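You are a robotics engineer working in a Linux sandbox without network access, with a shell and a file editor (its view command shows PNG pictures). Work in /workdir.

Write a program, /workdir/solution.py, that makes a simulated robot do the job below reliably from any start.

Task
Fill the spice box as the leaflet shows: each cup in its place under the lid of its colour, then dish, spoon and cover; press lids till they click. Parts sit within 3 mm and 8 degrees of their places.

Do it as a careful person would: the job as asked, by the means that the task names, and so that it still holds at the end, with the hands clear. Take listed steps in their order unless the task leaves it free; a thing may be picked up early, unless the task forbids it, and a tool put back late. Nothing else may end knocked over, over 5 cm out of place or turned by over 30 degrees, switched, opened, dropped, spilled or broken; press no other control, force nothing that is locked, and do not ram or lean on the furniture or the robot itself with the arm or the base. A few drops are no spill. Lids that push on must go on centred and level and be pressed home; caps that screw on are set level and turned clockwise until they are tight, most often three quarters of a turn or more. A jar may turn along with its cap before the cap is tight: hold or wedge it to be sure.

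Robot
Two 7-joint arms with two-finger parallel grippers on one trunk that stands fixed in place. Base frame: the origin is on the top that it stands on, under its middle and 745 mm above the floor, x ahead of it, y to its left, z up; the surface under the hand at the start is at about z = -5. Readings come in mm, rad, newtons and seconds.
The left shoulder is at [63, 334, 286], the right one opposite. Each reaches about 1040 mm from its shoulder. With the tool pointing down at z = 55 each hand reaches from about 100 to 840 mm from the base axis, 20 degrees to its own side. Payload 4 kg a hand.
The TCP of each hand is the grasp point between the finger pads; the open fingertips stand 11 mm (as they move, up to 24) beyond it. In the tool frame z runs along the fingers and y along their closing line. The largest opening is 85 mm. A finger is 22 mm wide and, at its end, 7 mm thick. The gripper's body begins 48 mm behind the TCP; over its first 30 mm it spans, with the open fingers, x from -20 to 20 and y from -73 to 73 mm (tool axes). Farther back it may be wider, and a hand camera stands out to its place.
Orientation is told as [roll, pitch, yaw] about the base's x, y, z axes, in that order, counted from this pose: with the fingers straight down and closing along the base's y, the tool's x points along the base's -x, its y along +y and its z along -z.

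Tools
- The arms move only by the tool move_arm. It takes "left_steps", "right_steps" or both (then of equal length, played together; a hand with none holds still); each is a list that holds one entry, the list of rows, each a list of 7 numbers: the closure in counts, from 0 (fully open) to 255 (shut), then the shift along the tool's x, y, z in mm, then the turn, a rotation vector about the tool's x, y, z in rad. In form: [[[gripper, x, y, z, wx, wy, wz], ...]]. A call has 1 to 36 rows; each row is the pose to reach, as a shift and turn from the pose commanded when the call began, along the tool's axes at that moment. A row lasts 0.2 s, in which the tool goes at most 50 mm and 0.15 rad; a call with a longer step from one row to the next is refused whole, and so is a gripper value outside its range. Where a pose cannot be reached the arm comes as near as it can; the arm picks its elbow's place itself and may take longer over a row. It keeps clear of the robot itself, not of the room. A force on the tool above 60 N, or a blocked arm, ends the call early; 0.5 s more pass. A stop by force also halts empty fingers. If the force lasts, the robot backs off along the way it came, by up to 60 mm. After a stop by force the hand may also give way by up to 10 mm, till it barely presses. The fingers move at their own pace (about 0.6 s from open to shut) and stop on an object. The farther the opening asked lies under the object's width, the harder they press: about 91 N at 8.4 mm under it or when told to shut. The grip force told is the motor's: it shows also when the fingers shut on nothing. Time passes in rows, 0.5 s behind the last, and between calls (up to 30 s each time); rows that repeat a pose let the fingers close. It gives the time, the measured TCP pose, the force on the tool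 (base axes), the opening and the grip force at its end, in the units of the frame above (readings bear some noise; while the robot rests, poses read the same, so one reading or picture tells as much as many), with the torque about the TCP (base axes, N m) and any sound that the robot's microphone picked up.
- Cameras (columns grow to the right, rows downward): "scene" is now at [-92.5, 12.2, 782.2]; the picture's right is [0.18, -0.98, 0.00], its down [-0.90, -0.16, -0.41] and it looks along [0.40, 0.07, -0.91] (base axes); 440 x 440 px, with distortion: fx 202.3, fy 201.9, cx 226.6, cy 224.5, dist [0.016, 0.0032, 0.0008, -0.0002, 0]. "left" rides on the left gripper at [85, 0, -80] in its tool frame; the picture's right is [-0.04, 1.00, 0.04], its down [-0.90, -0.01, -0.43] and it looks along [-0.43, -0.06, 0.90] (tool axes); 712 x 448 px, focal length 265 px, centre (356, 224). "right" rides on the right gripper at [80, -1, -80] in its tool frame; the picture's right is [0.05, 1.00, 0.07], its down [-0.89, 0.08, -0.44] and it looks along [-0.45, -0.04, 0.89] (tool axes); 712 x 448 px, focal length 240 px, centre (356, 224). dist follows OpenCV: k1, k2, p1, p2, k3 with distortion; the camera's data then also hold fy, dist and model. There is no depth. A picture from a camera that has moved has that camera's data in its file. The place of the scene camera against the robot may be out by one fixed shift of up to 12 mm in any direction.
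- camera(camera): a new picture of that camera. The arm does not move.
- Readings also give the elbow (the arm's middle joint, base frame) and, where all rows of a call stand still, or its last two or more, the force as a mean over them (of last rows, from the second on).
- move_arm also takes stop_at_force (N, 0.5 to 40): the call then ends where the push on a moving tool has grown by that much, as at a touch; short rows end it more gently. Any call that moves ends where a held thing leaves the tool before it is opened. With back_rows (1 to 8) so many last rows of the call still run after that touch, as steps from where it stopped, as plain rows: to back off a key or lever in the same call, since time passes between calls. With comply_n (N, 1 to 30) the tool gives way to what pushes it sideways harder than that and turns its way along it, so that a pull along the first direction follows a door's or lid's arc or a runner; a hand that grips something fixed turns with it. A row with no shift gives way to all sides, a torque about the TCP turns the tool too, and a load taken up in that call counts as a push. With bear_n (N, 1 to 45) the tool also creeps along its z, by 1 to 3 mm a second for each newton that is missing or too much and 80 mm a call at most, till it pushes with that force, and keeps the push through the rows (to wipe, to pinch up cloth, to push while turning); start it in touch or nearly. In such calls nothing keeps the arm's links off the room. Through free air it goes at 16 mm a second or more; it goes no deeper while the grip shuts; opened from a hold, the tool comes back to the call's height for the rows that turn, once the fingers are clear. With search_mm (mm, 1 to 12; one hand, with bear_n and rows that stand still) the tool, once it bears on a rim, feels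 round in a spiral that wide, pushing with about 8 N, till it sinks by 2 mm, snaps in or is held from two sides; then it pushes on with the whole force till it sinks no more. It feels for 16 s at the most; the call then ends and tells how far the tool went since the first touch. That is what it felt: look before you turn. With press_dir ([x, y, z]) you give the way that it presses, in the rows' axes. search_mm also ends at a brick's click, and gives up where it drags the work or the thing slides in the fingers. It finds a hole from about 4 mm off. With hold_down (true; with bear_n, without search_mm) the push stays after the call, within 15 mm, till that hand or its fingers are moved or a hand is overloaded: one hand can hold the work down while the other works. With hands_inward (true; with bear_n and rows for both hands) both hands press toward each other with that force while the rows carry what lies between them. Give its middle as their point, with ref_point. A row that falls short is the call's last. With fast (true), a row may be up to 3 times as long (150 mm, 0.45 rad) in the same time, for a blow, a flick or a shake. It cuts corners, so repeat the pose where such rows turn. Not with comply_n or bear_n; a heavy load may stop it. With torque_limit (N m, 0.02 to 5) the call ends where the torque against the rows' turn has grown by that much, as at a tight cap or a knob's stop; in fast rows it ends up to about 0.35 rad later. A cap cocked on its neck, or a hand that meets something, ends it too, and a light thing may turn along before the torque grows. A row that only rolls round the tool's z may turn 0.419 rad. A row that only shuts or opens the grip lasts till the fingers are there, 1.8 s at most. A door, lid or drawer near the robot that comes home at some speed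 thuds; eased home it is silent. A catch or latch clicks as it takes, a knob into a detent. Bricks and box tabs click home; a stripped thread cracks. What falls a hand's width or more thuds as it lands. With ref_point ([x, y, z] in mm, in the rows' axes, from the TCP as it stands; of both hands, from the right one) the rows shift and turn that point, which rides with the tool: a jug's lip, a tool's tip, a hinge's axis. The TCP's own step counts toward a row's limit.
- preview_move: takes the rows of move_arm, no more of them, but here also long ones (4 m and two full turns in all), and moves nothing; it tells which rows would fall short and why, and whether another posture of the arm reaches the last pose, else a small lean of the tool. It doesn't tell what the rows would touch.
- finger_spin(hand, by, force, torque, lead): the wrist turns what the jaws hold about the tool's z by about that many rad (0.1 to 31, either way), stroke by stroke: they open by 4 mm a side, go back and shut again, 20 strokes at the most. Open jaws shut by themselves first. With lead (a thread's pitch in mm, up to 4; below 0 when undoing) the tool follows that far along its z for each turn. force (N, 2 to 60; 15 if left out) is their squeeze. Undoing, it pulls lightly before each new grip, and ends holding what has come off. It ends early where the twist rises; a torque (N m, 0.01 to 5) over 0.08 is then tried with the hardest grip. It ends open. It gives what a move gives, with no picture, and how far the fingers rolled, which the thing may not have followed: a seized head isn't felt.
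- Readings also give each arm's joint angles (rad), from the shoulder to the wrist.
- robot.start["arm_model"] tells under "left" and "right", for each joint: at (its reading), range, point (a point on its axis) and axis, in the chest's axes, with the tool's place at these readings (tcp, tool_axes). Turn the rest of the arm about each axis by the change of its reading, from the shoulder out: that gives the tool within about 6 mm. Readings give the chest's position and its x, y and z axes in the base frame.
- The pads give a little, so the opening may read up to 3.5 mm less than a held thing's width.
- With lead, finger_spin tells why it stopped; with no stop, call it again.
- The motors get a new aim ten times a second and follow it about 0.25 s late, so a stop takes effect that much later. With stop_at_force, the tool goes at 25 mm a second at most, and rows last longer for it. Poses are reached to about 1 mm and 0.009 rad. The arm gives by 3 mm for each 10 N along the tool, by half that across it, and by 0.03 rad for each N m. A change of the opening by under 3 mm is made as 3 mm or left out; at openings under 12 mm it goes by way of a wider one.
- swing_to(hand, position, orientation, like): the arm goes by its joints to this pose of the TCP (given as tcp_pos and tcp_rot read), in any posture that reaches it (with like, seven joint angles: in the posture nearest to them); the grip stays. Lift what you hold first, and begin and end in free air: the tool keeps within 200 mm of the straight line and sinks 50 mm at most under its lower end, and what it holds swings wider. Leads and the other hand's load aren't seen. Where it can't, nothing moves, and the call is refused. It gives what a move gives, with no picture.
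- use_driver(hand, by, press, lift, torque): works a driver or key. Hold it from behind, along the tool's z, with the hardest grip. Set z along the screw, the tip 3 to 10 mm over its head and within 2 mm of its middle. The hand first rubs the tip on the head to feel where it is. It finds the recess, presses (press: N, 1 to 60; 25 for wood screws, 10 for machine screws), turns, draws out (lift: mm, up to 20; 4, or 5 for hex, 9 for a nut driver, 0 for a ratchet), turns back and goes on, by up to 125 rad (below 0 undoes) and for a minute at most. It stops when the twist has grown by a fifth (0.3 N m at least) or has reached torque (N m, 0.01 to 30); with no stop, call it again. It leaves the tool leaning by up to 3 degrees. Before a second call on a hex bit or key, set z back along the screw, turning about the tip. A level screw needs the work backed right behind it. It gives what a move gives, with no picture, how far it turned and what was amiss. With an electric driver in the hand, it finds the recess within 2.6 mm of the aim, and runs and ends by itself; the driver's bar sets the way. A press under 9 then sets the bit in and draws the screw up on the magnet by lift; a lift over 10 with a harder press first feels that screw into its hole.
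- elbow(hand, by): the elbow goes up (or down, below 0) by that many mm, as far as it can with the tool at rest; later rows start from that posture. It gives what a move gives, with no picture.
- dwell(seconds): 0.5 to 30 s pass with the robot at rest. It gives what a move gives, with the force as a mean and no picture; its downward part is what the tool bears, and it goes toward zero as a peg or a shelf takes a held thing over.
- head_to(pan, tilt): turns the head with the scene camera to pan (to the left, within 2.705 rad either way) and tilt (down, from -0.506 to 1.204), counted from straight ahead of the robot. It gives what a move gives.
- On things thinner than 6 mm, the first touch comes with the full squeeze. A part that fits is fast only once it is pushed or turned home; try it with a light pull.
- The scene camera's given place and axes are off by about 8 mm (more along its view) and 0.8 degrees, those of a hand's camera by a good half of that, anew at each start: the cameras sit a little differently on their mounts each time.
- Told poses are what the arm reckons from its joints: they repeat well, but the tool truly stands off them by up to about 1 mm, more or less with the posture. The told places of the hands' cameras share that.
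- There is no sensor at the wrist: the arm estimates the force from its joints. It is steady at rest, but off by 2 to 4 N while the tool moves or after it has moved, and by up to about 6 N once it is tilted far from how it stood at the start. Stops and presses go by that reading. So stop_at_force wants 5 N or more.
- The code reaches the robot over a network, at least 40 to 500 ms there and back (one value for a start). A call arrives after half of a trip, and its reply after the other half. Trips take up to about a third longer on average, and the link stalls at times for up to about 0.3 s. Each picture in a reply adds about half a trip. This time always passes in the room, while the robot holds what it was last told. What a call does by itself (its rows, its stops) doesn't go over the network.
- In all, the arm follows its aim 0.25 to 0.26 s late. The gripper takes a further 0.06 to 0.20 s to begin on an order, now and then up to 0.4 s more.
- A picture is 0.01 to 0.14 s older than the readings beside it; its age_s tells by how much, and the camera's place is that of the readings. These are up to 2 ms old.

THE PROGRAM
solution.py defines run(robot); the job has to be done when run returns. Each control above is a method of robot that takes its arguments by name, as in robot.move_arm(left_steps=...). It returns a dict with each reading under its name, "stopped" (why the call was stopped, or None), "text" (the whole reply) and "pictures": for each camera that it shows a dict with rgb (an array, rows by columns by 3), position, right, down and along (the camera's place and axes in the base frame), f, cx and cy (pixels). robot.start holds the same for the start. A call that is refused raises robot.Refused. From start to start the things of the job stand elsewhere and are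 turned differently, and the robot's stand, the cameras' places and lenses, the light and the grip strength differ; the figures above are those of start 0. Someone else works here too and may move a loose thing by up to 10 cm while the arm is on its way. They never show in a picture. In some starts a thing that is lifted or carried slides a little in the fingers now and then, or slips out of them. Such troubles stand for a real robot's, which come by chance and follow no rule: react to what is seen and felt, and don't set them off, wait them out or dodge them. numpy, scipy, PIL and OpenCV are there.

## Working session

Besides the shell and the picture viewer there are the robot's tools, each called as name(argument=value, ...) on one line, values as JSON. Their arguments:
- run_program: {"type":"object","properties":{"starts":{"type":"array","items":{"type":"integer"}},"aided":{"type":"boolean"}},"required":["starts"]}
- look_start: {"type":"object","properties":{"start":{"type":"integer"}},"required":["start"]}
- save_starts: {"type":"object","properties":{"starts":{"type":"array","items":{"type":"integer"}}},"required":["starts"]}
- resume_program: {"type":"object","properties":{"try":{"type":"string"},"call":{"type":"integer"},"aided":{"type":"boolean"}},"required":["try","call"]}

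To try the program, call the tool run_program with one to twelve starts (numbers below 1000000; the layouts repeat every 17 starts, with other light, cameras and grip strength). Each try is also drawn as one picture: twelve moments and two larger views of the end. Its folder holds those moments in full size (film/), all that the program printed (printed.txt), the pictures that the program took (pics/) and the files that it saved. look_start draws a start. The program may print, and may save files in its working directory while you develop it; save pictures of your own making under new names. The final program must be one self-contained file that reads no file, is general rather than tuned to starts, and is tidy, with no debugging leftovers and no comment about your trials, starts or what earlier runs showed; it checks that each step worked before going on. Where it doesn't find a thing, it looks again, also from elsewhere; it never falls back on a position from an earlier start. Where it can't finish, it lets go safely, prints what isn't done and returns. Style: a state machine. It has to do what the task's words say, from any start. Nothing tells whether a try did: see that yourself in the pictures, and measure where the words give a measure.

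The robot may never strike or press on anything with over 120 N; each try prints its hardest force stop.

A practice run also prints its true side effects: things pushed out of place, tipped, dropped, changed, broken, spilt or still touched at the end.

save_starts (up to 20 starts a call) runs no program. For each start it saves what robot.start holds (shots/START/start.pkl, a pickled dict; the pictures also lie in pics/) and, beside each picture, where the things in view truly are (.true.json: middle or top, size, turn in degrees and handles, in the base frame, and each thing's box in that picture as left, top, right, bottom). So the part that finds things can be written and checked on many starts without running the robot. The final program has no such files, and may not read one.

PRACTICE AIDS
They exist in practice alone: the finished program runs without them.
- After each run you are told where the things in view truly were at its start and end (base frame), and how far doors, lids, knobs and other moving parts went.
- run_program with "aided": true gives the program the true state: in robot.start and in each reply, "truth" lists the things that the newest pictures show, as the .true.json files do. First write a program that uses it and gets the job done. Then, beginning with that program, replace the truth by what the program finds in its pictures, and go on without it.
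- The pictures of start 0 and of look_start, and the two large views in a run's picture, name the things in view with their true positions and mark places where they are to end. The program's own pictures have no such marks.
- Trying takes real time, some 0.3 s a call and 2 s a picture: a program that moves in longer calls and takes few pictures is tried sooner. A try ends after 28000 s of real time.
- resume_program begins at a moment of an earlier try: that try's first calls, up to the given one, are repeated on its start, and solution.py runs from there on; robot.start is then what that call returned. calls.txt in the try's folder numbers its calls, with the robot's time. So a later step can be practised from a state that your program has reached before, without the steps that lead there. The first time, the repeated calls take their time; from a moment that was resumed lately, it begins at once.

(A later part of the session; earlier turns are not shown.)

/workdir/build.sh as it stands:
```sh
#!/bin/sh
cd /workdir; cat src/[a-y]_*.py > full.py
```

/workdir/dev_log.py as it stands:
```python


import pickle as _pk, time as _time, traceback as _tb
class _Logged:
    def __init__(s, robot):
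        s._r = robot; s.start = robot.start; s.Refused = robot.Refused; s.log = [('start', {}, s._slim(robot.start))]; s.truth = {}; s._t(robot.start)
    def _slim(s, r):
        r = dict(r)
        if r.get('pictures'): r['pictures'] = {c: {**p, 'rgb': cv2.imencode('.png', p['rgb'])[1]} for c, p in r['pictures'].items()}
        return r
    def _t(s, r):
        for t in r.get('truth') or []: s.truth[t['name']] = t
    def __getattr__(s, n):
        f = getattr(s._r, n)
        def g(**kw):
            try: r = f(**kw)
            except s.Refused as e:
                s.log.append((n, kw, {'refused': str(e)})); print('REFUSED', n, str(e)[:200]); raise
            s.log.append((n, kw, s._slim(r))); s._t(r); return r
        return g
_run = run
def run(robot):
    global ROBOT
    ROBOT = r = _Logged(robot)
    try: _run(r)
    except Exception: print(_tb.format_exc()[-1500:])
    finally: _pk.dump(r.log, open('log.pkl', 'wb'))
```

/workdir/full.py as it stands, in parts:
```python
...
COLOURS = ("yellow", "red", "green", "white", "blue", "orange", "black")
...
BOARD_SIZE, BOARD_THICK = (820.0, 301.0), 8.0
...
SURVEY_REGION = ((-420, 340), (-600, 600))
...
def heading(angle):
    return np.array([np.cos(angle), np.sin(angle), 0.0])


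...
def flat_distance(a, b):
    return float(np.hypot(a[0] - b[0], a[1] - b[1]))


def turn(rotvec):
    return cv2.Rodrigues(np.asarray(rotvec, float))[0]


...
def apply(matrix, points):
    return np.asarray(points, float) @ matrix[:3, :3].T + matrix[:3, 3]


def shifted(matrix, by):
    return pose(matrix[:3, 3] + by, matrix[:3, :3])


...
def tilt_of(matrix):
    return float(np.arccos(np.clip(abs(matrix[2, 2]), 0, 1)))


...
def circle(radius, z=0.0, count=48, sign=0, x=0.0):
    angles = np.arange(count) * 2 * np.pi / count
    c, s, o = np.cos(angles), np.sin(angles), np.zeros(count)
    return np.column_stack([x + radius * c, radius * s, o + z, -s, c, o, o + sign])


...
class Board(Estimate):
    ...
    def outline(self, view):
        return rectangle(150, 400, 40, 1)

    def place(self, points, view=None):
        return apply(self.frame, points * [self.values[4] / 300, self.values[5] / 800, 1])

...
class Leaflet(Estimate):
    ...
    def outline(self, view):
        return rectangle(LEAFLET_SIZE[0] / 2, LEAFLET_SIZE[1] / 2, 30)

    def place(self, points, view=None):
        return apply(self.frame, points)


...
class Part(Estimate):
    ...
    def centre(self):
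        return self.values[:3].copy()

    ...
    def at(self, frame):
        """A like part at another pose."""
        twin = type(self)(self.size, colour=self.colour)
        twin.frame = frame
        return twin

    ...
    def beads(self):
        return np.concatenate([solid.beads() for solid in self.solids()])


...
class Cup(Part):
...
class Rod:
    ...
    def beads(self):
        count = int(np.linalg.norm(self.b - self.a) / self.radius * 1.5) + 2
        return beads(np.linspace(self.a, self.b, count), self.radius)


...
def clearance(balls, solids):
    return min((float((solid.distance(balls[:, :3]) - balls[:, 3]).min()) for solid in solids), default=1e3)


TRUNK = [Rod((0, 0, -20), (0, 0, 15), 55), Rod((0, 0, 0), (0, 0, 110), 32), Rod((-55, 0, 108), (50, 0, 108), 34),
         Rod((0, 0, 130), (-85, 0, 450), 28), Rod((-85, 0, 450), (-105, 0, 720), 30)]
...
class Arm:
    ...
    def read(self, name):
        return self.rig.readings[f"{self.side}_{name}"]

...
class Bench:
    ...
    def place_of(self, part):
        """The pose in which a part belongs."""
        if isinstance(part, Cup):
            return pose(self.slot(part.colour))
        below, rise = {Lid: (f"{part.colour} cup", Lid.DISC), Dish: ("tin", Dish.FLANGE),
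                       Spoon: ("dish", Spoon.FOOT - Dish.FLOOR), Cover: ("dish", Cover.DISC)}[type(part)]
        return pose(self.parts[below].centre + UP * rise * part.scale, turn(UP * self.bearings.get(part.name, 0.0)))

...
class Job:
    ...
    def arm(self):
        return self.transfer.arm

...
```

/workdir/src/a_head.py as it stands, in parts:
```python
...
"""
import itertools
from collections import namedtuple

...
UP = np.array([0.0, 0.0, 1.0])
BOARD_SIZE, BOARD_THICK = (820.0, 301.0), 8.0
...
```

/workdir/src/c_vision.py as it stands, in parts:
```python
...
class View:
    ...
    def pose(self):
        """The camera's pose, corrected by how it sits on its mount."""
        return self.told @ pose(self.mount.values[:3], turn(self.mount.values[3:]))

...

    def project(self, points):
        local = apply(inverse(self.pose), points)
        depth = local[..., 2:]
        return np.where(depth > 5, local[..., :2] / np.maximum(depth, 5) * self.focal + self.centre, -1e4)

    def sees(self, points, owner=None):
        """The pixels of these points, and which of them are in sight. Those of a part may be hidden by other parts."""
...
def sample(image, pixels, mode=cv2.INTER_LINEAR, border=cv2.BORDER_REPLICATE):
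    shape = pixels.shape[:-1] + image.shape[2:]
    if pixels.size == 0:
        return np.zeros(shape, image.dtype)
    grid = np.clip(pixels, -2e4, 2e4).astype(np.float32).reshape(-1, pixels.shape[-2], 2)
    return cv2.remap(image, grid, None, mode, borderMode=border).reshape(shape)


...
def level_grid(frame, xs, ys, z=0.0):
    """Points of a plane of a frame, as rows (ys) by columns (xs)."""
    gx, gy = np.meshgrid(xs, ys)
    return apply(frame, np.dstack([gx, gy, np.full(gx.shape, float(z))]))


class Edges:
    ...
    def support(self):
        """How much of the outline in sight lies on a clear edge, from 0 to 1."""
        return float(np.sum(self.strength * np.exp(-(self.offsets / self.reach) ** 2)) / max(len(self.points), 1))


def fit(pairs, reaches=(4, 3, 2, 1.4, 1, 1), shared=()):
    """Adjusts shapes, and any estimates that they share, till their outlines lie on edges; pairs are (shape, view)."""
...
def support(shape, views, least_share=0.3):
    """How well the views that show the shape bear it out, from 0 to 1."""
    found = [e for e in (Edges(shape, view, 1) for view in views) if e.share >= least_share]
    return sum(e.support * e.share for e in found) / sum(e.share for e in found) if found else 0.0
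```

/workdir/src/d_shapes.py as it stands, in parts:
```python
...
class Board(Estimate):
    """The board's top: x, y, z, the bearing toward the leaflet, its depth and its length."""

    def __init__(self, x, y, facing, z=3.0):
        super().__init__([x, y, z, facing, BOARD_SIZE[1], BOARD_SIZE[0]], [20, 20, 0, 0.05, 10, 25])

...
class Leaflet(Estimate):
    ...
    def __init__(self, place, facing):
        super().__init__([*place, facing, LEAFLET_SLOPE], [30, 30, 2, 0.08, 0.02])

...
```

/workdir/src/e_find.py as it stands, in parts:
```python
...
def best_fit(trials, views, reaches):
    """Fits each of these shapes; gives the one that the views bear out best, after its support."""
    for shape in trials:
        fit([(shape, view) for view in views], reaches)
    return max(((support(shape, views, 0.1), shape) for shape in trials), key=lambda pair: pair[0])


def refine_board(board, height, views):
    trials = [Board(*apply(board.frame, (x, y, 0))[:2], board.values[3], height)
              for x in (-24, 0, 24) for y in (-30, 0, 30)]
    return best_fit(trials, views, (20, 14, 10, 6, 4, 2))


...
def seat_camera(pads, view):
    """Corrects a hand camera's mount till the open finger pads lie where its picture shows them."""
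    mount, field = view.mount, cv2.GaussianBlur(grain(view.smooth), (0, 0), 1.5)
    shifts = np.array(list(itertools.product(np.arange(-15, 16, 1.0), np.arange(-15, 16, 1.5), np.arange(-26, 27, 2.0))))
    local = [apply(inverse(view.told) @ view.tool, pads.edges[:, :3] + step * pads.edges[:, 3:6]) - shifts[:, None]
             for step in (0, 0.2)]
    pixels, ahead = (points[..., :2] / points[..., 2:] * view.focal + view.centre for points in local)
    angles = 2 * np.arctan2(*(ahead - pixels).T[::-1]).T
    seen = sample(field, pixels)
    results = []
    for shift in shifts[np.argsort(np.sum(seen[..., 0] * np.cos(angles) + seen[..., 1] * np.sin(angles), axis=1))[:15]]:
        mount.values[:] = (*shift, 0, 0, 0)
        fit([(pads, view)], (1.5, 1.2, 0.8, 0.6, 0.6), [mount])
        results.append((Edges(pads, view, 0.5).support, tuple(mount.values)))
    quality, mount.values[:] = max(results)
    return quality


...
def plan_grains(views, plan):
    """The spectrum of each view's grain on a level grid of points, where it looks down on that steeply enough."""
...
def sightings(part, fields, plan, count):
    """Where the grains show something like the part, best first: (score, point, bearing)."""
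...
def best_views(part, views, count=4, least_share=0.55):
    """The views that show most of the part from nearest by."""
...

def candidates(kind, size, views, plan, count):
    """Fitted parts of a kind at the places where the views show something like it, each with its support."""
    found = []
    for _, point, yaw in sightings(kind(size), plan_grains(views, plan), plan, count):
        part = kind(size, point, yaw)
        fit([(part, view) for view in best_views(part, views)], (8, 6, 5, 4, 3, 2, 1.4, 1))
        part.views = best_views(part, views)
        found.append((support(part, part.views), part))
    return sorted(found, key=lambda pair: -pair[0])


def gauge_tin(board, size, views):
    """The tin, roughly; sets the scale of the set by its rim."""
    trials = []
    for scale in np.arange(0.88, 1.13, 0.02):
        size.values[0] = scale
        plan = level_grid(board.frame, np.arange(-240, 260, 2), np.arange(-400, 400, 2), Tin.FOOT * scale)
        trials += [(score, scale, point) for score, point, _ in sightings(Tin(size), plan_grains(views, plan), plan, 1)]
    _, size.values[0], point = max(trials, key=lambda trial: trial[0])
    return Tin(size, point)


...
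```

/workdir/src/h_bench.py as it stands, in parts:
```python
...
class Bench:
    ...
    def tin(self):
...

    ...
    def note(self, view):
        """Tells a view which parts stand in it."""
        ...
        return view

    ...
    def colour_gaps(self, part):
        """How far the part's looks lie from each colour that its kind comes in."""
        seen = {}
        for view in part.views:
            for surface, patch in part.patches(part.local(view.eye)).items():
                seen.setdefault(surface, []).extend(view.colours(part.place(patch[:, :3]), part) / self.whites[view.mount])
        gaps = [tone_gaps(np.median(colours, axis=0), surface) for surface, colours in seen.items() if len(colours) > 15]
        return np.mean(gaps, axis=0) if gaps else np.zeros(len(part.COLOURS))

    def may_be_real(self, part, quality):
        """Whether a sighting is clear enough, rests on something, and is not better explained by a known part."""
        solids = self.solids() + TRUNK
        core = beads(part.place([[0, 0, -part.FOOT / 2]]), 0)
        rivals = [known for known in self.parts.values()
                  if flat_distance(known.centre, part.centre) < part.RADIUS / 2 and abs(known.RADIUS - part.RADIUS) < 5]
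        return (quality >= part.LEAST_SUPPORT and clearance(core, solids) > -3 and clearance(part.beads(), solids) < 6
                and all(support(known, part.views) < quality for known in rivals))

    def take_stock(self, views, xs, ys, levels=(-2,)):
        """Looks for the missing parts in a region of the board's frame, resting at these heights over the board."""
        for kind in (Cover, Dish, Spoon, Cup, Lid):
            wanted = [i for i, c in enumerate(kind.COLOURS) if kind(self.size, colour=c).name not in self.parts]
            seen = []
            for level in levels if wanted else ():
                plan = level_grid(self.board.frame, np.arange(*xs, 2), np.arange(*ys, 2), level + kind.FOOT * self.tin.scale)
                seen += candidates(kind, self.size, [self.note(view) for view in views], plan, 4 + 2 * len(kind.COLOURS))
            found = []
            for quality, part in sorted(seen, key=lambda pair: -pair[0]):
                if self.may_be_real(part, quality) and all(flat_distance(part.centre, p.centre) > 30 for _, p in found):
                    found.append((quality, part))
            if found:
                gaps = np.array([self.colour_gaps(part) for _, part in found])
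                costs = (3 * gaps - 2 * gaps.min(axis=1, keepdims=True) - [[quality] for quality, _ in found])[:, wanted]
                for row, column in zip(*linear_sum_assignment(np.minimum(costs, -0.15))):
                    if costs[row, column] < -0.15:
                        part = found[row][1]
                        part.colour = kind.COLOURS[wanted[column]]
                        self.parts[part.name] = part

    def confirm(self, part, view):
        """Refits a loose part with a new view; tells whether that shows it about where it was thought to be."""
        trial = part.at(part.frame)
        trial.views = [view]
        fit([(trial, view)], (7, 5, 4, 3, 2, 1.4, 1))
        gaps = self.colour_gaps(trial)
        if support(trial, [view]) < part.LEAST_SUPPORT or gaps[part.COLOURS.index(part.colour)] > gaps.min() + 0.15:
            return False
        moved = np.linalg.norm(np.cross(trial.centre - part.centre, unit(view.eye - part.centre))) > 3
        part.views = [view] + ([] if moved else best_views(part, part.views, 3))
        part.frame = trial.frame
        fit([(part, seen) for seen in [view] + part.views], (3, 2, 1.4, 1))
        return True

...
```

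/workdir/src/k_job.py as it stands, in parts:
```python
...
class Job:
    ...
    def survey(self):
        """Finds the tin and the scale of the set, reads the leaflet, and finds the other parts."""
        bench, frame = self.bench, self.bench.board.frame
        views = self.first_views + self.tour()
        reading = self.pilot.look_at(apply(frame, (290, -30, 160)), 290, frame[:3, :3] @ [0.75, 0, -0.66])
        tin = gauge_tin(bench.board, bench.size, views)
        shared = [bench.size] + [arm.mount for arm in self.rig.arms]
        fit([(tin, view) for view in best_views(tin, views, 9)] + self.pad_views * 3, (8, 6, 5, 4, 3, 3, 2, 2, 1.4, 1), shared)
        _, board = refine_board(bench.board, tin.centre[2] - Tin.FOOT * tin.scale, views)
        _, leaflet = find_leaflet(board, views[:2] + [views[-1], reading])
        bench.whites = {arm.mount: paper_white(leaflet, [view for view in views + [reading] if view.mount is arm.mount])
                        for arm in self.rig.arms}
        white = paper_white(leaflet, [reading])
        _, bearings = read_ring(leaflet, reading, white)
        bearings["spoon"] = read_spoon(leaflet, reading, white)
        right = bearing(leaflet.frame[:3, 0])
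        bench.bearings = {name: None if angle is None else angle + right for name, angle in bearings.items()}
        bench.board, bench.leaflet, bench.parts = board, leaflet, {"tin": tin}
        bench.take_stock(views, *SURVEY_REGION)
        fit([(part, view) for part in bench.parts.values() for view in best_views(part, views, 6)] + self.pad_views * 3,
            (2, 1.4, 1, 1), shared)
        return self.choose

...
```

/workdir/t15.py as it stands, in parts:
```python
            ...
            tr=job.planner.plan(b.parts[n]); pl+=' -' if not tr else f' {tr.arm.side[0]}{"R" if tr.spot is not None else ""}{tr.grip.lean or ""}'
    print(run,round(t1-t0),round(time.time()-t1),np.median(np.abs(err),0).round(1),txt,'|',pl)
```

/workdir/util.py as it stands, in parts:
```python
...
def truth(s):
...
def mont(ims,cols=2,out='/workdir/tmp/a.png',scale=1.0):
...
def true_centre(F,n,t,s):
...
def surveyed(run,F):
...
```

View /workdir/tmp/a.png

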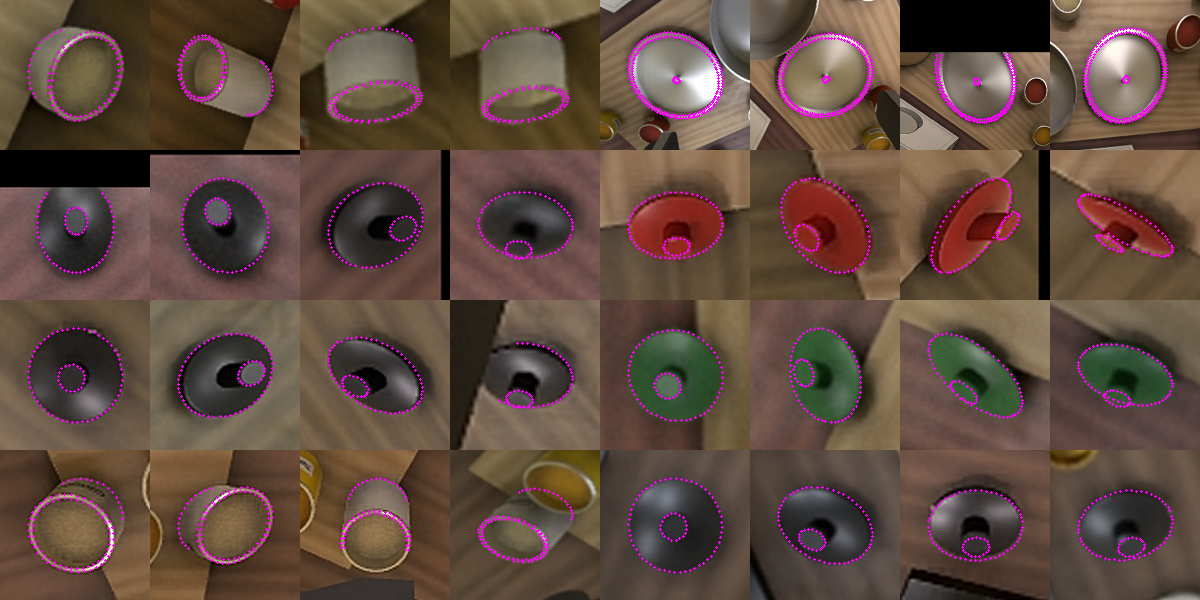

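```bash
cd /workdir && cat >> util.py <<'E'
def sub(path, old, new):
    s=open(path).read(); assert s.count(old)==1,(path,old,s.count(old)); open(path,'w').write(s.replace(old,new))
E
python - <<'E'
from util import sub
sub('src/c_vision.py','''    def project(self, points):''','''    @functools.cached_property
    def grain(self):
        return cv2.GaussianBlur(grain(self.smooth), (0, 0), 1.3)

    def project(self, points):''')
sub('src/a_head.py','import itertools\n','import functools\nimport itertools\n')
sub('src/e_find.py','''    mount, field = view.mount, cv2.GaussianBlur(grain(view.smooth), (0, 0), 1.5)
''','''    mount = view.mount
''')
sub('src/e_find.py','seen = sample(field, pixels)','seen = sample(view.grain, pixels)')
s=open('src/e_find.py').read()
a=s.index('def candidates('); b=s.index('def gauge_tin')
s=s[:a]+'''def agreement(part, view, shifts):
    """How well a view's grain runs along a part's outline, for each of these shifts of the part."""
    curve = part.outline(view)[::2]
    points = part.place(curve[:, :3])
    pixels, shown = view.sees(points, part)
    angles = 2 * np.arctan2(*(view.project(part.place(curve[:, :3] + 0.2 * curve[:, 3:6])) - pixels)[shown].T[::-1])
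    seen = sample(view.grain, view.project(points[shown] + shifts[:, None]))
    return -np.sum(seen[..., 0] * np.cos(angles) + seen[..., 1] * np.sin(angles), axis=1) / len(curve)


def locate(part, views, reach=10.0):
    """The part as the views show it, within reach of where it is thought to be and maybe tilted, after its support."""
    shifts = np.array(list(itertools.product(np.linspace(-reach, reach, 9), repeat=3)))
    trials = []
    for tilt in [0 * UP] + [0.26 * heading(angle) for angle in np.arange(8) * np.pi / 4]:
        frame = pose(part.centre, turn(tilt) @ part.frame[:3, :3])
        scores = sum(agreement(part.at(frame), view, shifts) for view in views)
        trials.append((scores.max(), part.at(shifted(frame, shifts[scores.argmax()]))))
    tilted = max(trials[1:], key=lambda trial: trial[0])[1]
    quality, found = best_fit([trials[0][1], tilted], views, (4, 3, 2, 1.4, 1))
    found.views = views
    return quality, found


'''+s[b:]
open('src/e_find.py','w').write(s)
sub('src/h_bench.py','''            seen = []
            for level in levels if wanted else ():
                plan = level_grid(self.board.frame, np.arange(*xs, 2), np.arange(*ys, 2), level + kind.FOOT * self.tin.scale)
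                seen += candidates(kind, self.size, [self.note(view) for view in views], plan, 4 + 2 * len(kind.COLOURS))
            found = []
            for quality, part in sorted(seen, key=lambda pair: -pair[0]):
                if self.may_be_real(part, quality) and all(flat_distance(part.centre, p.centre) > 30 for _, p in found):
                    found.append((quality, part))
''','''            found = self.candidates(kind, views, xs, ys, levels, 3 + len(wanted)) if wanted else []
''')
sub('src/h_bench.py','''    def take_stock(self, views, xs, ys, levels=(-2,)):''','''    def candidates(self, kind, views, xs, ys, levels, count):
        """Parts of a kind that the views seem to show, other than the known ones, each after its support."""
        views, solids, seen = [self.note(view) for view in views], self.solids() + TRUNK, []
        for level in levels:
            plan = level_grid(self.board.frame, np.arange(*xs, 2), np.arange(*ys, 2), level + kind.FOOT * self.tin.scale)
            hints = [kind(self.size, point, yaw)
                     for _, point, yaw in sightings(kind(self.size), plan_grains(views, plan), plan, 4 * count + 14)
                     if clearance(beads([point - UP * (kind.FOOT - 8)], 0), solids) > -2]
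            seen += [locate(hint, shown) for hint in hints[:count + len(kind.COLOURS)] if (shown := best_views(hint, views))]
        found = []
        for quality, part in sorted(seen, key=lambda pair: -pair[0]):
            if self.may_be_real(part, quality) and all(flat_distance(part.centre, p.centre) > 30 for _, p in found):
                found.append((quality, part))
        return found

    def take_stock(self, views, xs, ys, levels=(0, -BOARD_THICK)):''')
sub('src/h_bench.py','''        trial = part.at(part.frame)
        trial.views = [view]
        fit([(trial, view)], (7, 5, 4, 3, 2, 1.4, 1))
        gaps = self.colour_gaps(trial)
        if support(trial, [view]) < part''','''        quality, trial = locate(part, [view], 6.0)
        gaps = self.colour_gaps(trial)
        if quality < part''')
sub('t15.py',"print(run,","print(run,b.board.values[4:].round(),")
E
sh build.sh; python t15.py
```

```text
013_start4 [297. 800.] 37 4 [0.5 0.5 0.9]  MISSING white cup [-32. 416.  29.] yellow lid [-0.6  1.6  2.1] red lid [-0.9  1.8  2.6] blue lid [-0.6  1.1  2.9] orange lid [-1.3  1.   2.7] |  r l r l r l
013_start6 [296. 824.] 38 8 [0.3 0.3 0.7]  red lid [ 71.5 864.3  -7.8] |  l l r l r rR-0.4 l
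013_start7 [297. 822.] 38 6 [0.6 0.3 0.6]  |  l r r l r r l
013_start14 [303. 827.] 37 6 [0.8 0.3 0.5]  |  l r r r l l r
013_start20 [307. 850.] 39 7 [0.2 0.5 0.5]  |  r r l r r l r
014_start0 [307. 842.] 38 7 [0.3 0.5 0.5]  |  r l r l r l lR-0.2
014_start1 [297. 793.] 40 6 [0.2 0.2 0.5]  |  r l r r l lR-0.4 l
014_start5 [299. 816.] 39 5 [0.4 0.5 1. ]  yellow cup [-0.2  2.5 -1.2] green cup [-1.3  1.  -2.9] MISSING white cup [ 81. 445.  37.] blue cup [-0.6  2.6 -1. ] orange cup [-1.3  2.5 -2.8] |  l r r r r l
014_start8 [296. 820.] 39 7 [0.7 0.7 0.5]  red cup [-1.4  0.2  2.3] |  r l r r l lR-0.2 l
014_start13 [297. 804.] 40 8 [0.2 0.5 0.3]  |  r l r l r rR-0.2 l
014_start33 [307. 822.] 43 6 [0.3 0.9 0.4]  red lid [-0.9 -0.9  2.3] |  l l l l l l lR0.4
```

```bash
cd /workdir && cat > t17.py <<'E'
from util import *
import full as F,time,sys
from full import *
ims=[]
job,b,views,T=surveyed('013_start6',F); p=b.parts['red lid']; print(p.values,support(p,p.views),[(n,(k.centre-p.centre).round(),round(support(k,p.views),2)) for n,k in b.parts.items() if flat_distance(k.centre,p.centre)<50])
del b.parts['red lid']
for q,p in b.candidates(Lid,views,*SURVEY_REGION,(0,-8),4): print(round(q,2),p.centre.round(),b.colour_gaps(p).round(2))
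print(T['red cup lid'])
for run in ('014_start5','013_start4'):
    job,b,views,T=surveyed(run,F)
    c=true_centre(F,'cup',T['white ginger cup'],b.tin.scale)[1]
    for v in best_views(Cup(b.size,c),views,2):
        im=v.rgb[...,::-1].copy()
        for q in v.project(b.board.place(b.board.outline(v)[:,:3])): cv2.circle(im,tuple(q.astype(int)),2,(255,0,255),-1)
        ims.append(im)
mont(ims,2)
E
python t17.py
```

```text
[491.48791263 292.30463713   2.30289333  -0.01989442   0.00468841  -0.06104395] 0.0 [('black cup', array([-11., -13.,  36.]), np.float64(0.87)), ('red lid', array([0., 0., 0.]), 0.0)]
0.52 [ 420. -571.   12.] [0.61 0.2  1.07 1.   1.39 0.33 0.88]
0.51 [ 237. -192.   14.] [1.28 1.21 0.64 0.59 0.03 1.3  0.56]
{'name': 'red cup lid', 'centre': [420.0, -572.0, 12.0], 'size': [48.0, 47.0, 19.0], 'yaw': -20.0, 'tilt': 18, 'foot_top_z': [-6.0, 31.0]}
```

View /workdir/tmp/a.png

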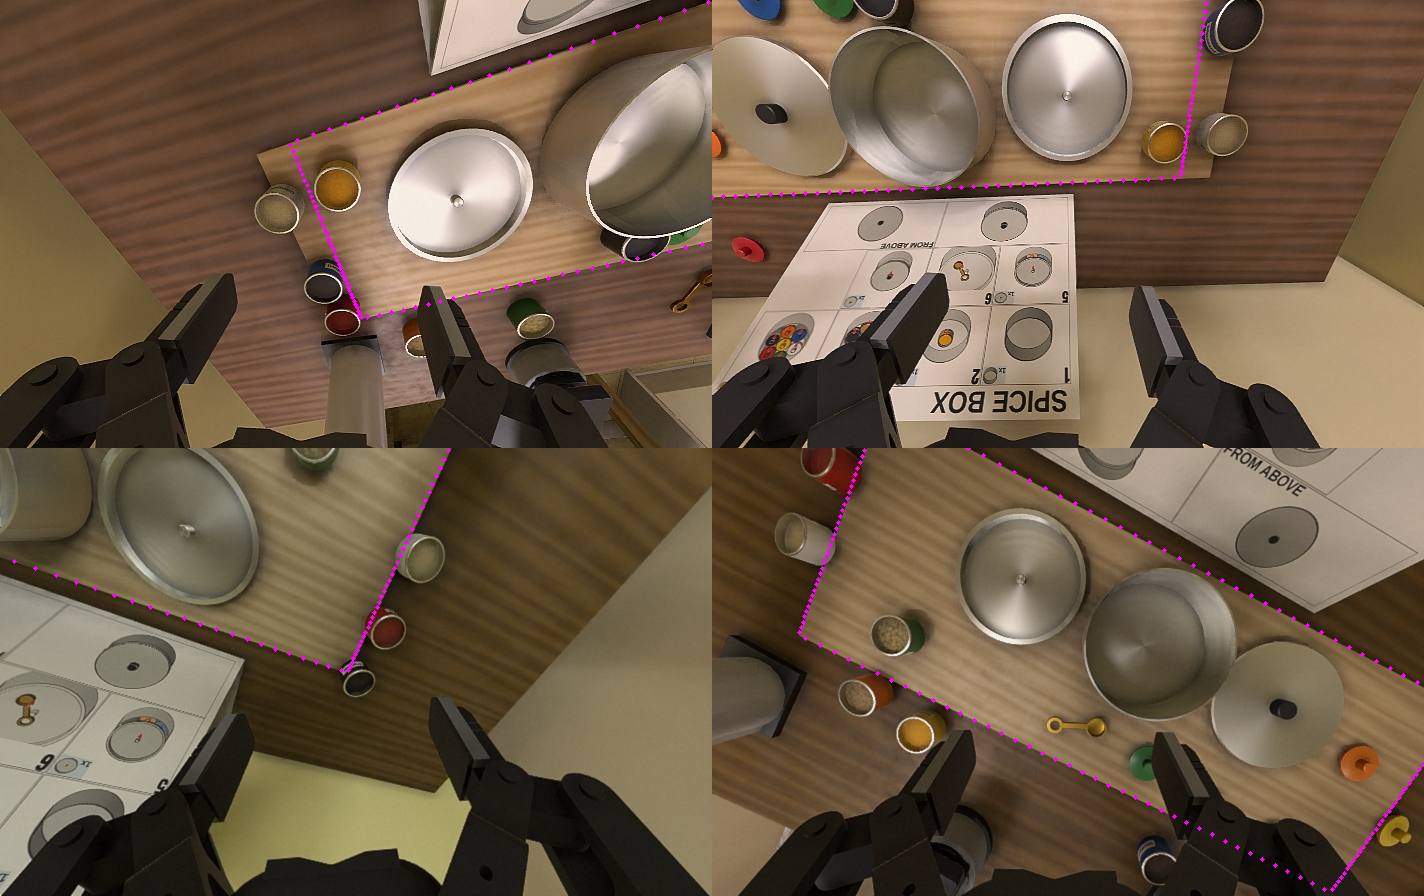

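```bash
cd /workdir && python - <<'E'
from util import sub
sub('src/e_find.py','''    trials = [Board(*apply(board.frame, (x, y, 0))[:2], board.values[3], height)
              for x in (-24, 0, 24) for y in (-30, 0, 30)]
    return best_fit(trials, views, (20, 14, 10, 6, 4, 2))
''','''    """The board as the hands' views show it: first its long edges are tried further in and out, then each end."""
    for ahead, aside, longer in ((1, 0, 0), (0, 0.5, 1), (0, -0.5, 1)):
        trials = [Board(*apply(board.frame, (by * ahead, by * aside, 0))[:2], board.values[3], height,
                        board.values[5] + by * longer) for by in (-44, -22, 0, 22, 44)]
        _, board = best_fit(trials, views, (18, 12, 7, 3))
    return board
''')
sub('src/k_job.py','_, board = refine_board','board = refine_board')
sub('src/d_shapes.py','''facing, z=3.0):
        super().__init__([x, y, z, facing, BOARD_SIZE[1], BOARD_SIZE[0]]''','''facing, z=3.0, length=BOARD_SIZE[0]):
        super().__init__([x, y, z, facing, BOARD_SIZE[1], length]''')
s=open('src/h_bench.py').read()
a=s.index('    def may_be_real'); b=s.index('    def confirm(')
s=s[:a]+'''    def may_be_real(self, part, quality):
        """Whether a sighting is clear enough, rests on something, and is not better explained by a known part."""
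        solids = self.solids() + TRUNK
        core = beads(part.place(circle(0.6 * part.RADIUS, -part.FOOT / 2, 8)[:, :3]), 0)
        rivals = [known for known in self.parts.values()
                  if np.linalg.norm(known.centre - part.centre) < part.RADIUS / 2 and abs(known.RADIUS - part.RADIUS) < 5]
        return (quality >= part.LEAST_SUPPORT and clearance(core, solids) > -3 and clearance(part.beads(), solids) < 9
                and all(type(known) is not type(part) and support(known, part.views) < quality for known in rivals))

    def candidates(self, kind, views, xs, ys, levels, count):
        """Parts of a kind that the views seem to show, other than the known ones, each after its support."""
        views, solids, seen = [self.note(view) for view in views], self.solids() + TRUNK, []
        for level in levels:
            plan = level_grid(self.board.frame, np.arange(*xs, 2), np.arange(*ys, 2), level + kind.FOOT * self.tin.scale)
            hints = [kind(self.size, point, yaw)
                     for _, point, yaw in sightings(kind(self.size), plan_grains(views, plan), plan, 60)
                     if clearance(beads([point - UP * (kind.FOOT - 7)], 0), solids) > -1]
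            seen += [locate(hint, shown) for hint in hints[:count] if (shown := best_views(hint, views))]
        found = []
        for quality, part in sorted(seen, key=lambda pair: -pair[0]):
            if self.may_be_real(part, quality) and all(flat_distance(part.centre, p.centre) > 30 for _, p in found):
                found.append((quality, part))
        return found

    def name_them(self, found, wanted):
        """Takes on those of the found parts that look like the wanted colours (indices) of their kind."""
        gaps = np.array([self.colour_gaps(part) for _, part in found])
        worth = ([[quality - 0.15] for quality, _ in found] - 3 * gaps + 2 * gaps.min(axis=1, keepdims=True))[:, wanted]
        for row, column in zip(*linear_sum_assignment(np.maximum(worth, 0), maximize=True)):
            if worth[row, column] > 0:
                part = found[row][1]
                part.colour = part.COLOURS[wanted[column]]
                self.parts[part.name] = part

    def take_stock(self, views, xs, ys, levels=(-BOARD_THICK / 2,)):
        """Looks for the missing parts in a region of the board's frame, resting at these heights over the board."""
        for kind in (Cover, Dish, Spoon, Cup, Lid, Cup, Lid):
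            wanted = [i for i, c in enumerate(kind.COLOURS) if kind(self.size, colour=c).name not in self.parts]
            if wanted and (found := self.candidates(kind, views, xs, ys, levels, 3 + len(wanted))):
                self.name_them(found, wanted)

'''+s[b:]
s=s.replace("if gaps else np.zeros(len(part.COLOURS))","if gaps else np.full(len(part.COLOURS), 0.3 * bool(seen))")
open('src/h_bench.py','w').write(s)
E
sh build.sh; python t15.py
```

```text
013_start4 [297. 799.] 27 5 [0.5 0.5 0.9]  MISSING white cup [-32. 416.  29.] yellow lid [-0.6  1.6  2.1] red lid [-0.9  1.8  2.6] blue lid [-0.7  1.1  2.9] orange lid [-1.3  1.   2.8] |  r l r l r l
013_start6 [296. 853.] 26 9 [0.3 0.2 0.7]  |  l l r l r rR-0.4 l
013_start7 [297. 822.] 27 6 [0.6 0.3 0.6]  |  l r r l r r l
013_start14 [303. 827.] 25 6 [0.7 0.3 0.5]  |  l r r r l l r
013_start20 [307. 851.] 25 7 [0.2 0.5 0.4]  |  r r l r r l r
014_start0 [307. 842.] 26 7 [0.3 0.5 0.5]  |  r l r l r l lR-0.2
014_start1 [297. 793.] 26 6 [0.2 0.2 0.5]  |  r l r r l lR-0.4 l
014_start5 [299. 816.] 25 6 [0.3 0.5 1. ]  yellow cup [-0.2  2.5 -1.2] green cup [-1.3  1.  -2.9] blue cup [-0.6  2.6 -1. ] orange cup [-1.3  2.5 -2.9] spoon [-0.7  0.1 -2.5] |  l r r l r r l
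014_start8 [296. 820.] 26 6 [0.7 0.7 0.6]  red cup [-1.4  0.2  2.3] |  r l r r l lR-0.2 l
014_start13 [297. 803.] 24 8 [0.2 0.5 0.4]  |  r l r l r rR-0.2 l
014_start33 [307. 822.] 25 6 [0.3 0.9 0.3]  red lid [-0.9 -0.9  2.3] |  l l l l l l lR0.4
```

```bash
cd /workdir && python - <<'E'
from util import sub
sub('src/h_bench.py','''        for kind in (Cover, Dish, Spoon, Cup, Lid, Cup, Lid):''','''        for kind, spare in ((Cover, 3), (Dish, 3), (Spoon, 4), (Cup, 3), (Lid, 3), (Cup, 14), (Lid, 14)):''')
sub('src/h_bench.py','levels, 3 + len(wanted))','levels, spare + len(wanted))')
E
cat >> dev_log.py <<'E'
np.set_printoptions(suppress=True, precision=1, linewidth=200)
def _true(part):
    for n, t in ROBOT.truth.items():
        w = n.split()
        if (w[0] + ' ' + w[-1] if w[-1] in ('cup', 'lid') else w[-1]) == part.name: return t
def _err(part):
    t = _true(part)
    return t and ((part.place([29.5, 0, 1.2]) if type(part) is Spoon else part.place([0, 0, (part.TOP - part.FOOT) / 2])) - t['centre'], round(np.degrees(tilt_of(part.frame))), t['tilt'])
def _fmt(e): return '' if not e else f'err{e[0]} tilt {e[1]}/{e[2]}'
def _wrap(name):
    f = getattr(Job, name)
    def g(self):
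        n0 = len(ROBOT.log) - 1
        try: return f(self)
        finally:
            try:
                t = self.transfer; x = ''
                if name == 'choose' and t: x = f'{t.part.name} {t.arm.side} lean {t.grip.lean} w {t.grip.width:.1f} {"RELAY" if t.spot is not None else ""}'
                if name in ('approach', 'inspect'): x = _fmt(_err(t.part)) + f' sup {support(t.part, t.part.views[:1]):.2f}'
                if name == 'inspect': x += f' off {t.part.centre - self.bench.place_of(t.part)[:3, 3]}'
                if name == 'grasp': x = f'width {t.arm.read("width")} f {t.arm.read("finger_force")}'
                if name == 'line_up' and self.hold: x = f'hold {self.hold.values * [1, 1, 57]} tin {_fmt(_err(self.bench.tin))}'
                if name in ('set_down', 'press'): x = f'dz {t.arm.pose[:3, 3] - self.seat[:3, 3]} F {t.arm.read("ft_force")} {self.rig.sounds}'
                if name in ('survey', 'search'): x = f's {self.bench.tin.scale:.3f} n {len(self.bench.parts)}'
                if name not in ('carry', 'release'): print(f'#{n0} {self.rig.readings["time_s"]:.0f}s {name} {x}')
            except Exception as e: print('dbg', name, repr(e))
    g.__name__ = name; setattr(Job, name, g)
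for _n in 'survey search choose approach grasp carry line_up set_down press release inspect recover'.split(): _wrap(_n)
import builtins as _b
_OUT = []
def print(*a):
    s = ' '.join(map(str, a)); _OUT.append(s); open('out.txt', 'w').write('\n'.join(_OUT) + '\n')
    if not s.startswith('#'): _b.print(s)
E
sh build.sh; cat full.py dev_log.py > solution.py
```

```text
(no output)
```

run_program(starts=[7], aided=true)

```text
start 7: the program ran to its end; ended at 567 s after 290 calls; force stops 0; side effects: none; picture: runs/015_start7/film.png
truly, at the start (base frame, mm): spice tin middle [376.0, -73.0, 41.0], turned 80.0 degrees; yellow turmeric cup middle [356.0, 320.0, 22.0], turned -32.0 degrees; red chilli cup middle [296.0, 234.0, 22.0], turned 98.0 degrees; green coriander cup middle [145.0, 40.0, 14.0], turned -4.0 degrees; white ginger cup middle [229.0, 11.0, 22.0], turned 11.0 degrees; blue mustard cup middle [218.0, 279.0, 22.0], turned -149.0 degrees; orange cumin cup middle [137.0, 173.0, 14.0], turned -81.0 degrees; black pepper cup middle [513.0, 357.0, 14.0], turned -108.0 degrees; inner dish middle [366.0, 121.0, 12.0], turned 50.0 degrees; brass spice spoon middle [239.0, -79.0, 9.0], turned 89.0 degrees; yellow cup lid middle [339.0, -498.0, 12.0], turned -104.0 degrees; red cup lid middle [566.0, -388.0, 7.0], turned 118.0 degrees; green cup lid middle [229.0, -421.0, 14.0], turned -28.0 degrees; white cup lid middle [236.0, -223.0, 14.0], turned -81.0 degrees; blue cup lid middle [376.0, -436.0, 14.0], turned 108.0 degrees; orange cup lid middle [105.0, -220.0, 7.0], turned 152.0 degrees
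truly, at the end (base frame, mm): spice tin middle [379.0, -74.0, 41.0], turned 79.0 degrees; yellow turmeric cup middle [379.0, -76.0, 26.0], turned -90.0 degrees; white ginger cup middle [398.0, -21.0, 26.0], turned 9.0 degrees; blue mustard cup middle [344.0, -33.0, 26.0], turned 123.0 degrees; orange cumin cup middle [325.0, -83.0, 26.0], turned -119.0 degrees; black pepper cup middle [360.0, -126.0, 26.0], turned -166.0 degrees; inner dish middle [366.0, 121.0, 12.0], turned 50.0 degrees; brass spice spoon middle [239.0, -79.0, 9.0], turned 89.0 degrees; yellow cup lid middle [379.0, -76.0, 50.0], turned -29.0 degrees; red cup lid middle [413.0, -117.0, 50.0], turned -146.0 degrees; green cup lid middle [434.0, -67.0, 50.0], turned 6.0 degrees; white cup lid middle [398.0, -21.0, 50.0], turned -80.0 degrees; blue cup lid middle [344.0, -33.0, 50.0], turned 178.0 degrees; orange cup lid middle [105.0, -220.0, 7.0], turned 152.0 degrees; black cup lid middle [185.0, -334.0, 12.0], turned -120.0 degrees; spice tin cover middle [368.0, -276.0, 19.0], turned 40.0 degrees
Setback in inspect: the blue lid sits off its place
Not fitted: blue lid, orange lid, black lid, dish, spoon, cover.
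```

```bash
cd /workdir; cat runs/015_start7/out.txt
```

```text
#0 75s survey s 1.073 n 18
#43 75s choose yellow cup left lean 0 w 5.3 
#43 113s approach err[ 0.5 -0.3 -0.3] tilt 1/0 sup 0.73
#50 119s grasp width 5.3 f 80.7
#56 128s line_up hold [ 0.7  0.4 -1. ] tin err[-0.5 -0.2  0.4] tilt 0/0
#58 134s set_down dz [ 0.7 -0.4  0.5] F [0.7, 1.3, 1.2] 
#61 137s inspect err[ 0.3 -0.4 -0.4] tilt 0/0 sup 0.66 off [ 0.7 -0.2  0. ]
#62 137s choose red cup left lean 0 w 5.3 
#62 142s approach err[ 0.3  0.2 -0.5] tilt 1/0 sup 0.75
#65 148s grasp width 5.3 f 80.7
#71 158s line_up hold [ 0.1  0.  -0.7] tin err[-0.5 -0.5  0.3] tilt 0/0
#73 163s set_down dz [ 0.6 -0.3  0.1] F [0.7, 2.1, 1.8] 
#76 167s inspect err[-0.5 -0.  -0.6] tilt 0/0 sup 0.69 off [-0.3 -0.4  0. ]
#77 167s choose green cup left lean 0 w 5.3 
#77 172s approach err[0.9 0.1 0.2] tilt 1/0 sup 0.71
#80 178s grasp width 5.3 f 80.4
#86 188s line_up hold [ 1.4 -0.4 -1.2] tin err[-0.1 -0.3  0.2] tilt 0/0
#88 193s set_down dz [0.4 0.1 1.9] F [1.4, 0.0, 0.9] 
#91 196s inspect err[ 0.1 -0.3 -0.6] tilt 0/0 sup 0.79 off [ 0.3 -0.7  0. ]
#92 196s choose white cup left lean 0 w 5.3 
#92 204s approach err[ 0.9 -0.3 -0.5] tilt 1/0 sup 0.47
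#96 210s grasp width 5.6 f 80.8
#102 218s line_up hold [ 0.1 -0.1  0.1] tin err[0.1 0.3 0.2] tilt 0/0
#104 223s set_down dz [-0.2  0.2 -0.5] F [-0.4, -0.3, -0.6] 
#107 227s inspect err[-0.2 -0.2 -0.6] tilt 0/0 sup 0.62 off [-0.1  0.4  0. ]
#108 227s choose blue cup right lean 0 w 5.3 
#108 243s approach err[ 0.6  0.  -0.4] tilt 1/0 sup 0.75
#114 249s grasp width 5.3 f 80.6
#120 259s line_up hold [ 0.4  1.4 -0.5] tin err[ 0.3 -0.6  0.2] tilt 0/0
#122 264s set_down dz [-0.2  0.3  0.1] F [1.5, 1.2, 1.2] 
#125 268s inspect err[-0.7 -0.7 -0.7] tilt 0/0 sup 0.73 off [-0.6 -0.5  0. ]
#126 268s choose orange cup right lean 0 w 5.3 
#126 274s approach err[ 1.2 -0.1  0.2] tilt 1/0 sup 0.80
#129 280s grasp width 5.3 f 80.0
#135 289s line_up hold [-0.9  2.2 -0. ] tin err[ 0.5 -0.6  0.2] tilt 0/0
#137 294s set_down dz [-0.2 -0.2 -0.6] F [1.1, 0.6, 2.0] 
#140 298s inspect err[ 0.4 -0.5 -0.6] tilt 0/0 sup 0.75 off [ 1.1 -0.6  0. ]
#141 298s choose black cup left lean 0 w 5.3 
#141 307s approach err[ 0.1 -0.8  0. ] tilt 1/0 sup 0.80
#146 313s grasp width 4.7 f 80.2
#152 324s line_up hold [-0.4  1.3 -0.4] tin err[0.1 0.3 0.2] tilt 0/0
#154 328s set_down dz [-0.1  0.   8.1] F [2.1, -1.6, 0.6] 
#157 332s inspect err[ 0.3  0.5 -0.6] tilt 0/0 sup 0.70 off [1.8 1.3 0. ]
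#158 332s choose yellow lid right lean 0 w 16.1 
#158 342s approach err[ 0.1 -0.1  0.9] tilt 15/16 sup 0.73
#163 348s grasp width 16.1 f 82.9
#169 358s line_up hold [ 0.7 -0.7 -1. ] tin err[ 0.5 -0.4  0.2] tilt 0/0
#171 360s set_down dz [-0.  -0.2  3.5] F [1.4, 1.0, 2.4] 
#172 374s press dz [ 0.7 -0.5  2.1] F [1.9, 2.0, 1.5] snap
#183 377s inspect err[-0.9 -1.3 -1. ] tilt 0/0 sup 0.68 off [-1.  -2.3  0. ]
#184 377s choose red lid right lean 0 w 16.1 
#184 384s approach err[-0.9 -0.3  0.7] tilt 0/0 sup 0.67
#187 390s grasp width 16.1 f 82.7
#193 400s line_up hold [ 0.5  0.4 -0.4] tin err[ 0.  -1.1  0.2] tilt 0/0
#195 402s set_down dz [ 0.3 -0.5  2.7] F [0.6, 1.4, 1.0] 
#196 416s press dz [0.5 0.4 1.4] F [1.0, 2.5, 2.5] snap
#207 420s inspect err[-0.2 -0.6 -1. ] tilt 0/0 sup 0.52 off [ 0.  -0.7  0. ]
#208 420s choose green lid left lean 0.17 w 16.1 
#208 436s approach err[-0.  -0.6  0.7] tilt 1/0 sup 0.53
#214 442s grasp width 15.5 f 82.4
#220 452s line_up hold [-0.8  1.   0.3] tin err[ 0.1 -0.1  0.2] tilt 0/0
#222 454s set_down dz [-0.1 -0.5  2.2] F [0.3, 0.0, 1.1] 
#223 471s press dz [ 0.6 -1.4  0.7] F [1.1, 0.3, 1.4] snap
#236 475s inspect err[-0.6  0.  -1.1] tilt 0/0 sup 0.73 off [-1.  -0.4  0. ]
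#237 475s choose white lid left lean 0 w 16.1 
#237 480s approach err[-0.4  0.1  1.5] tilt 1/0 sup 0.82
#240 486s grasp width 16.1 f 82.5
#246 495s line_up hold [-0.4  0.7 -1. ] tin err[-0.1  0.4  0.2] tilt 0/0
#248 497s set_down dz [ 0.1 -0.3  2.8] F [0.8, 1.5, 2.0] 
#249 514s press dz [-0.3 -0.6  1.6] F [1.2, -1.2, 0.9] snap
#262 518s inspect err[-0.   0.6 -1. ] tilt 0/0 sup 0.67 off [-1.5  0.7  0. ]
#263 518s choose blue lid right lean 0 w 16.1 
#263 527s approach err[-0.9  0.2  0.1] tilt 1/0 sup 0.67
#268 533s grasp width 16.1 f 82.7
#274 543s line_up hold [-0.6  0.2 -0.8] tin err[-0.1 -0.2  0.3] tilt 0/0
#276 545s set_down dz [ 0.1 -0.   2.4] F [2.0, 0.3, 2.5] 
#277 557s press dz [-0.4  0.2  1.1] F [2.3, 0.3, 1.5] snap
#287 561s inspect err[-1.2 -4.4 -7.9] tilt 6/0 sup 0.66 off [-1.8 -3.9 -7. ]
Setback in inspect: the blue lid sits off its place
#288 561s recover 
Not fitted: blue lid, orange lid, black lid, dish, spoon, cover.
```

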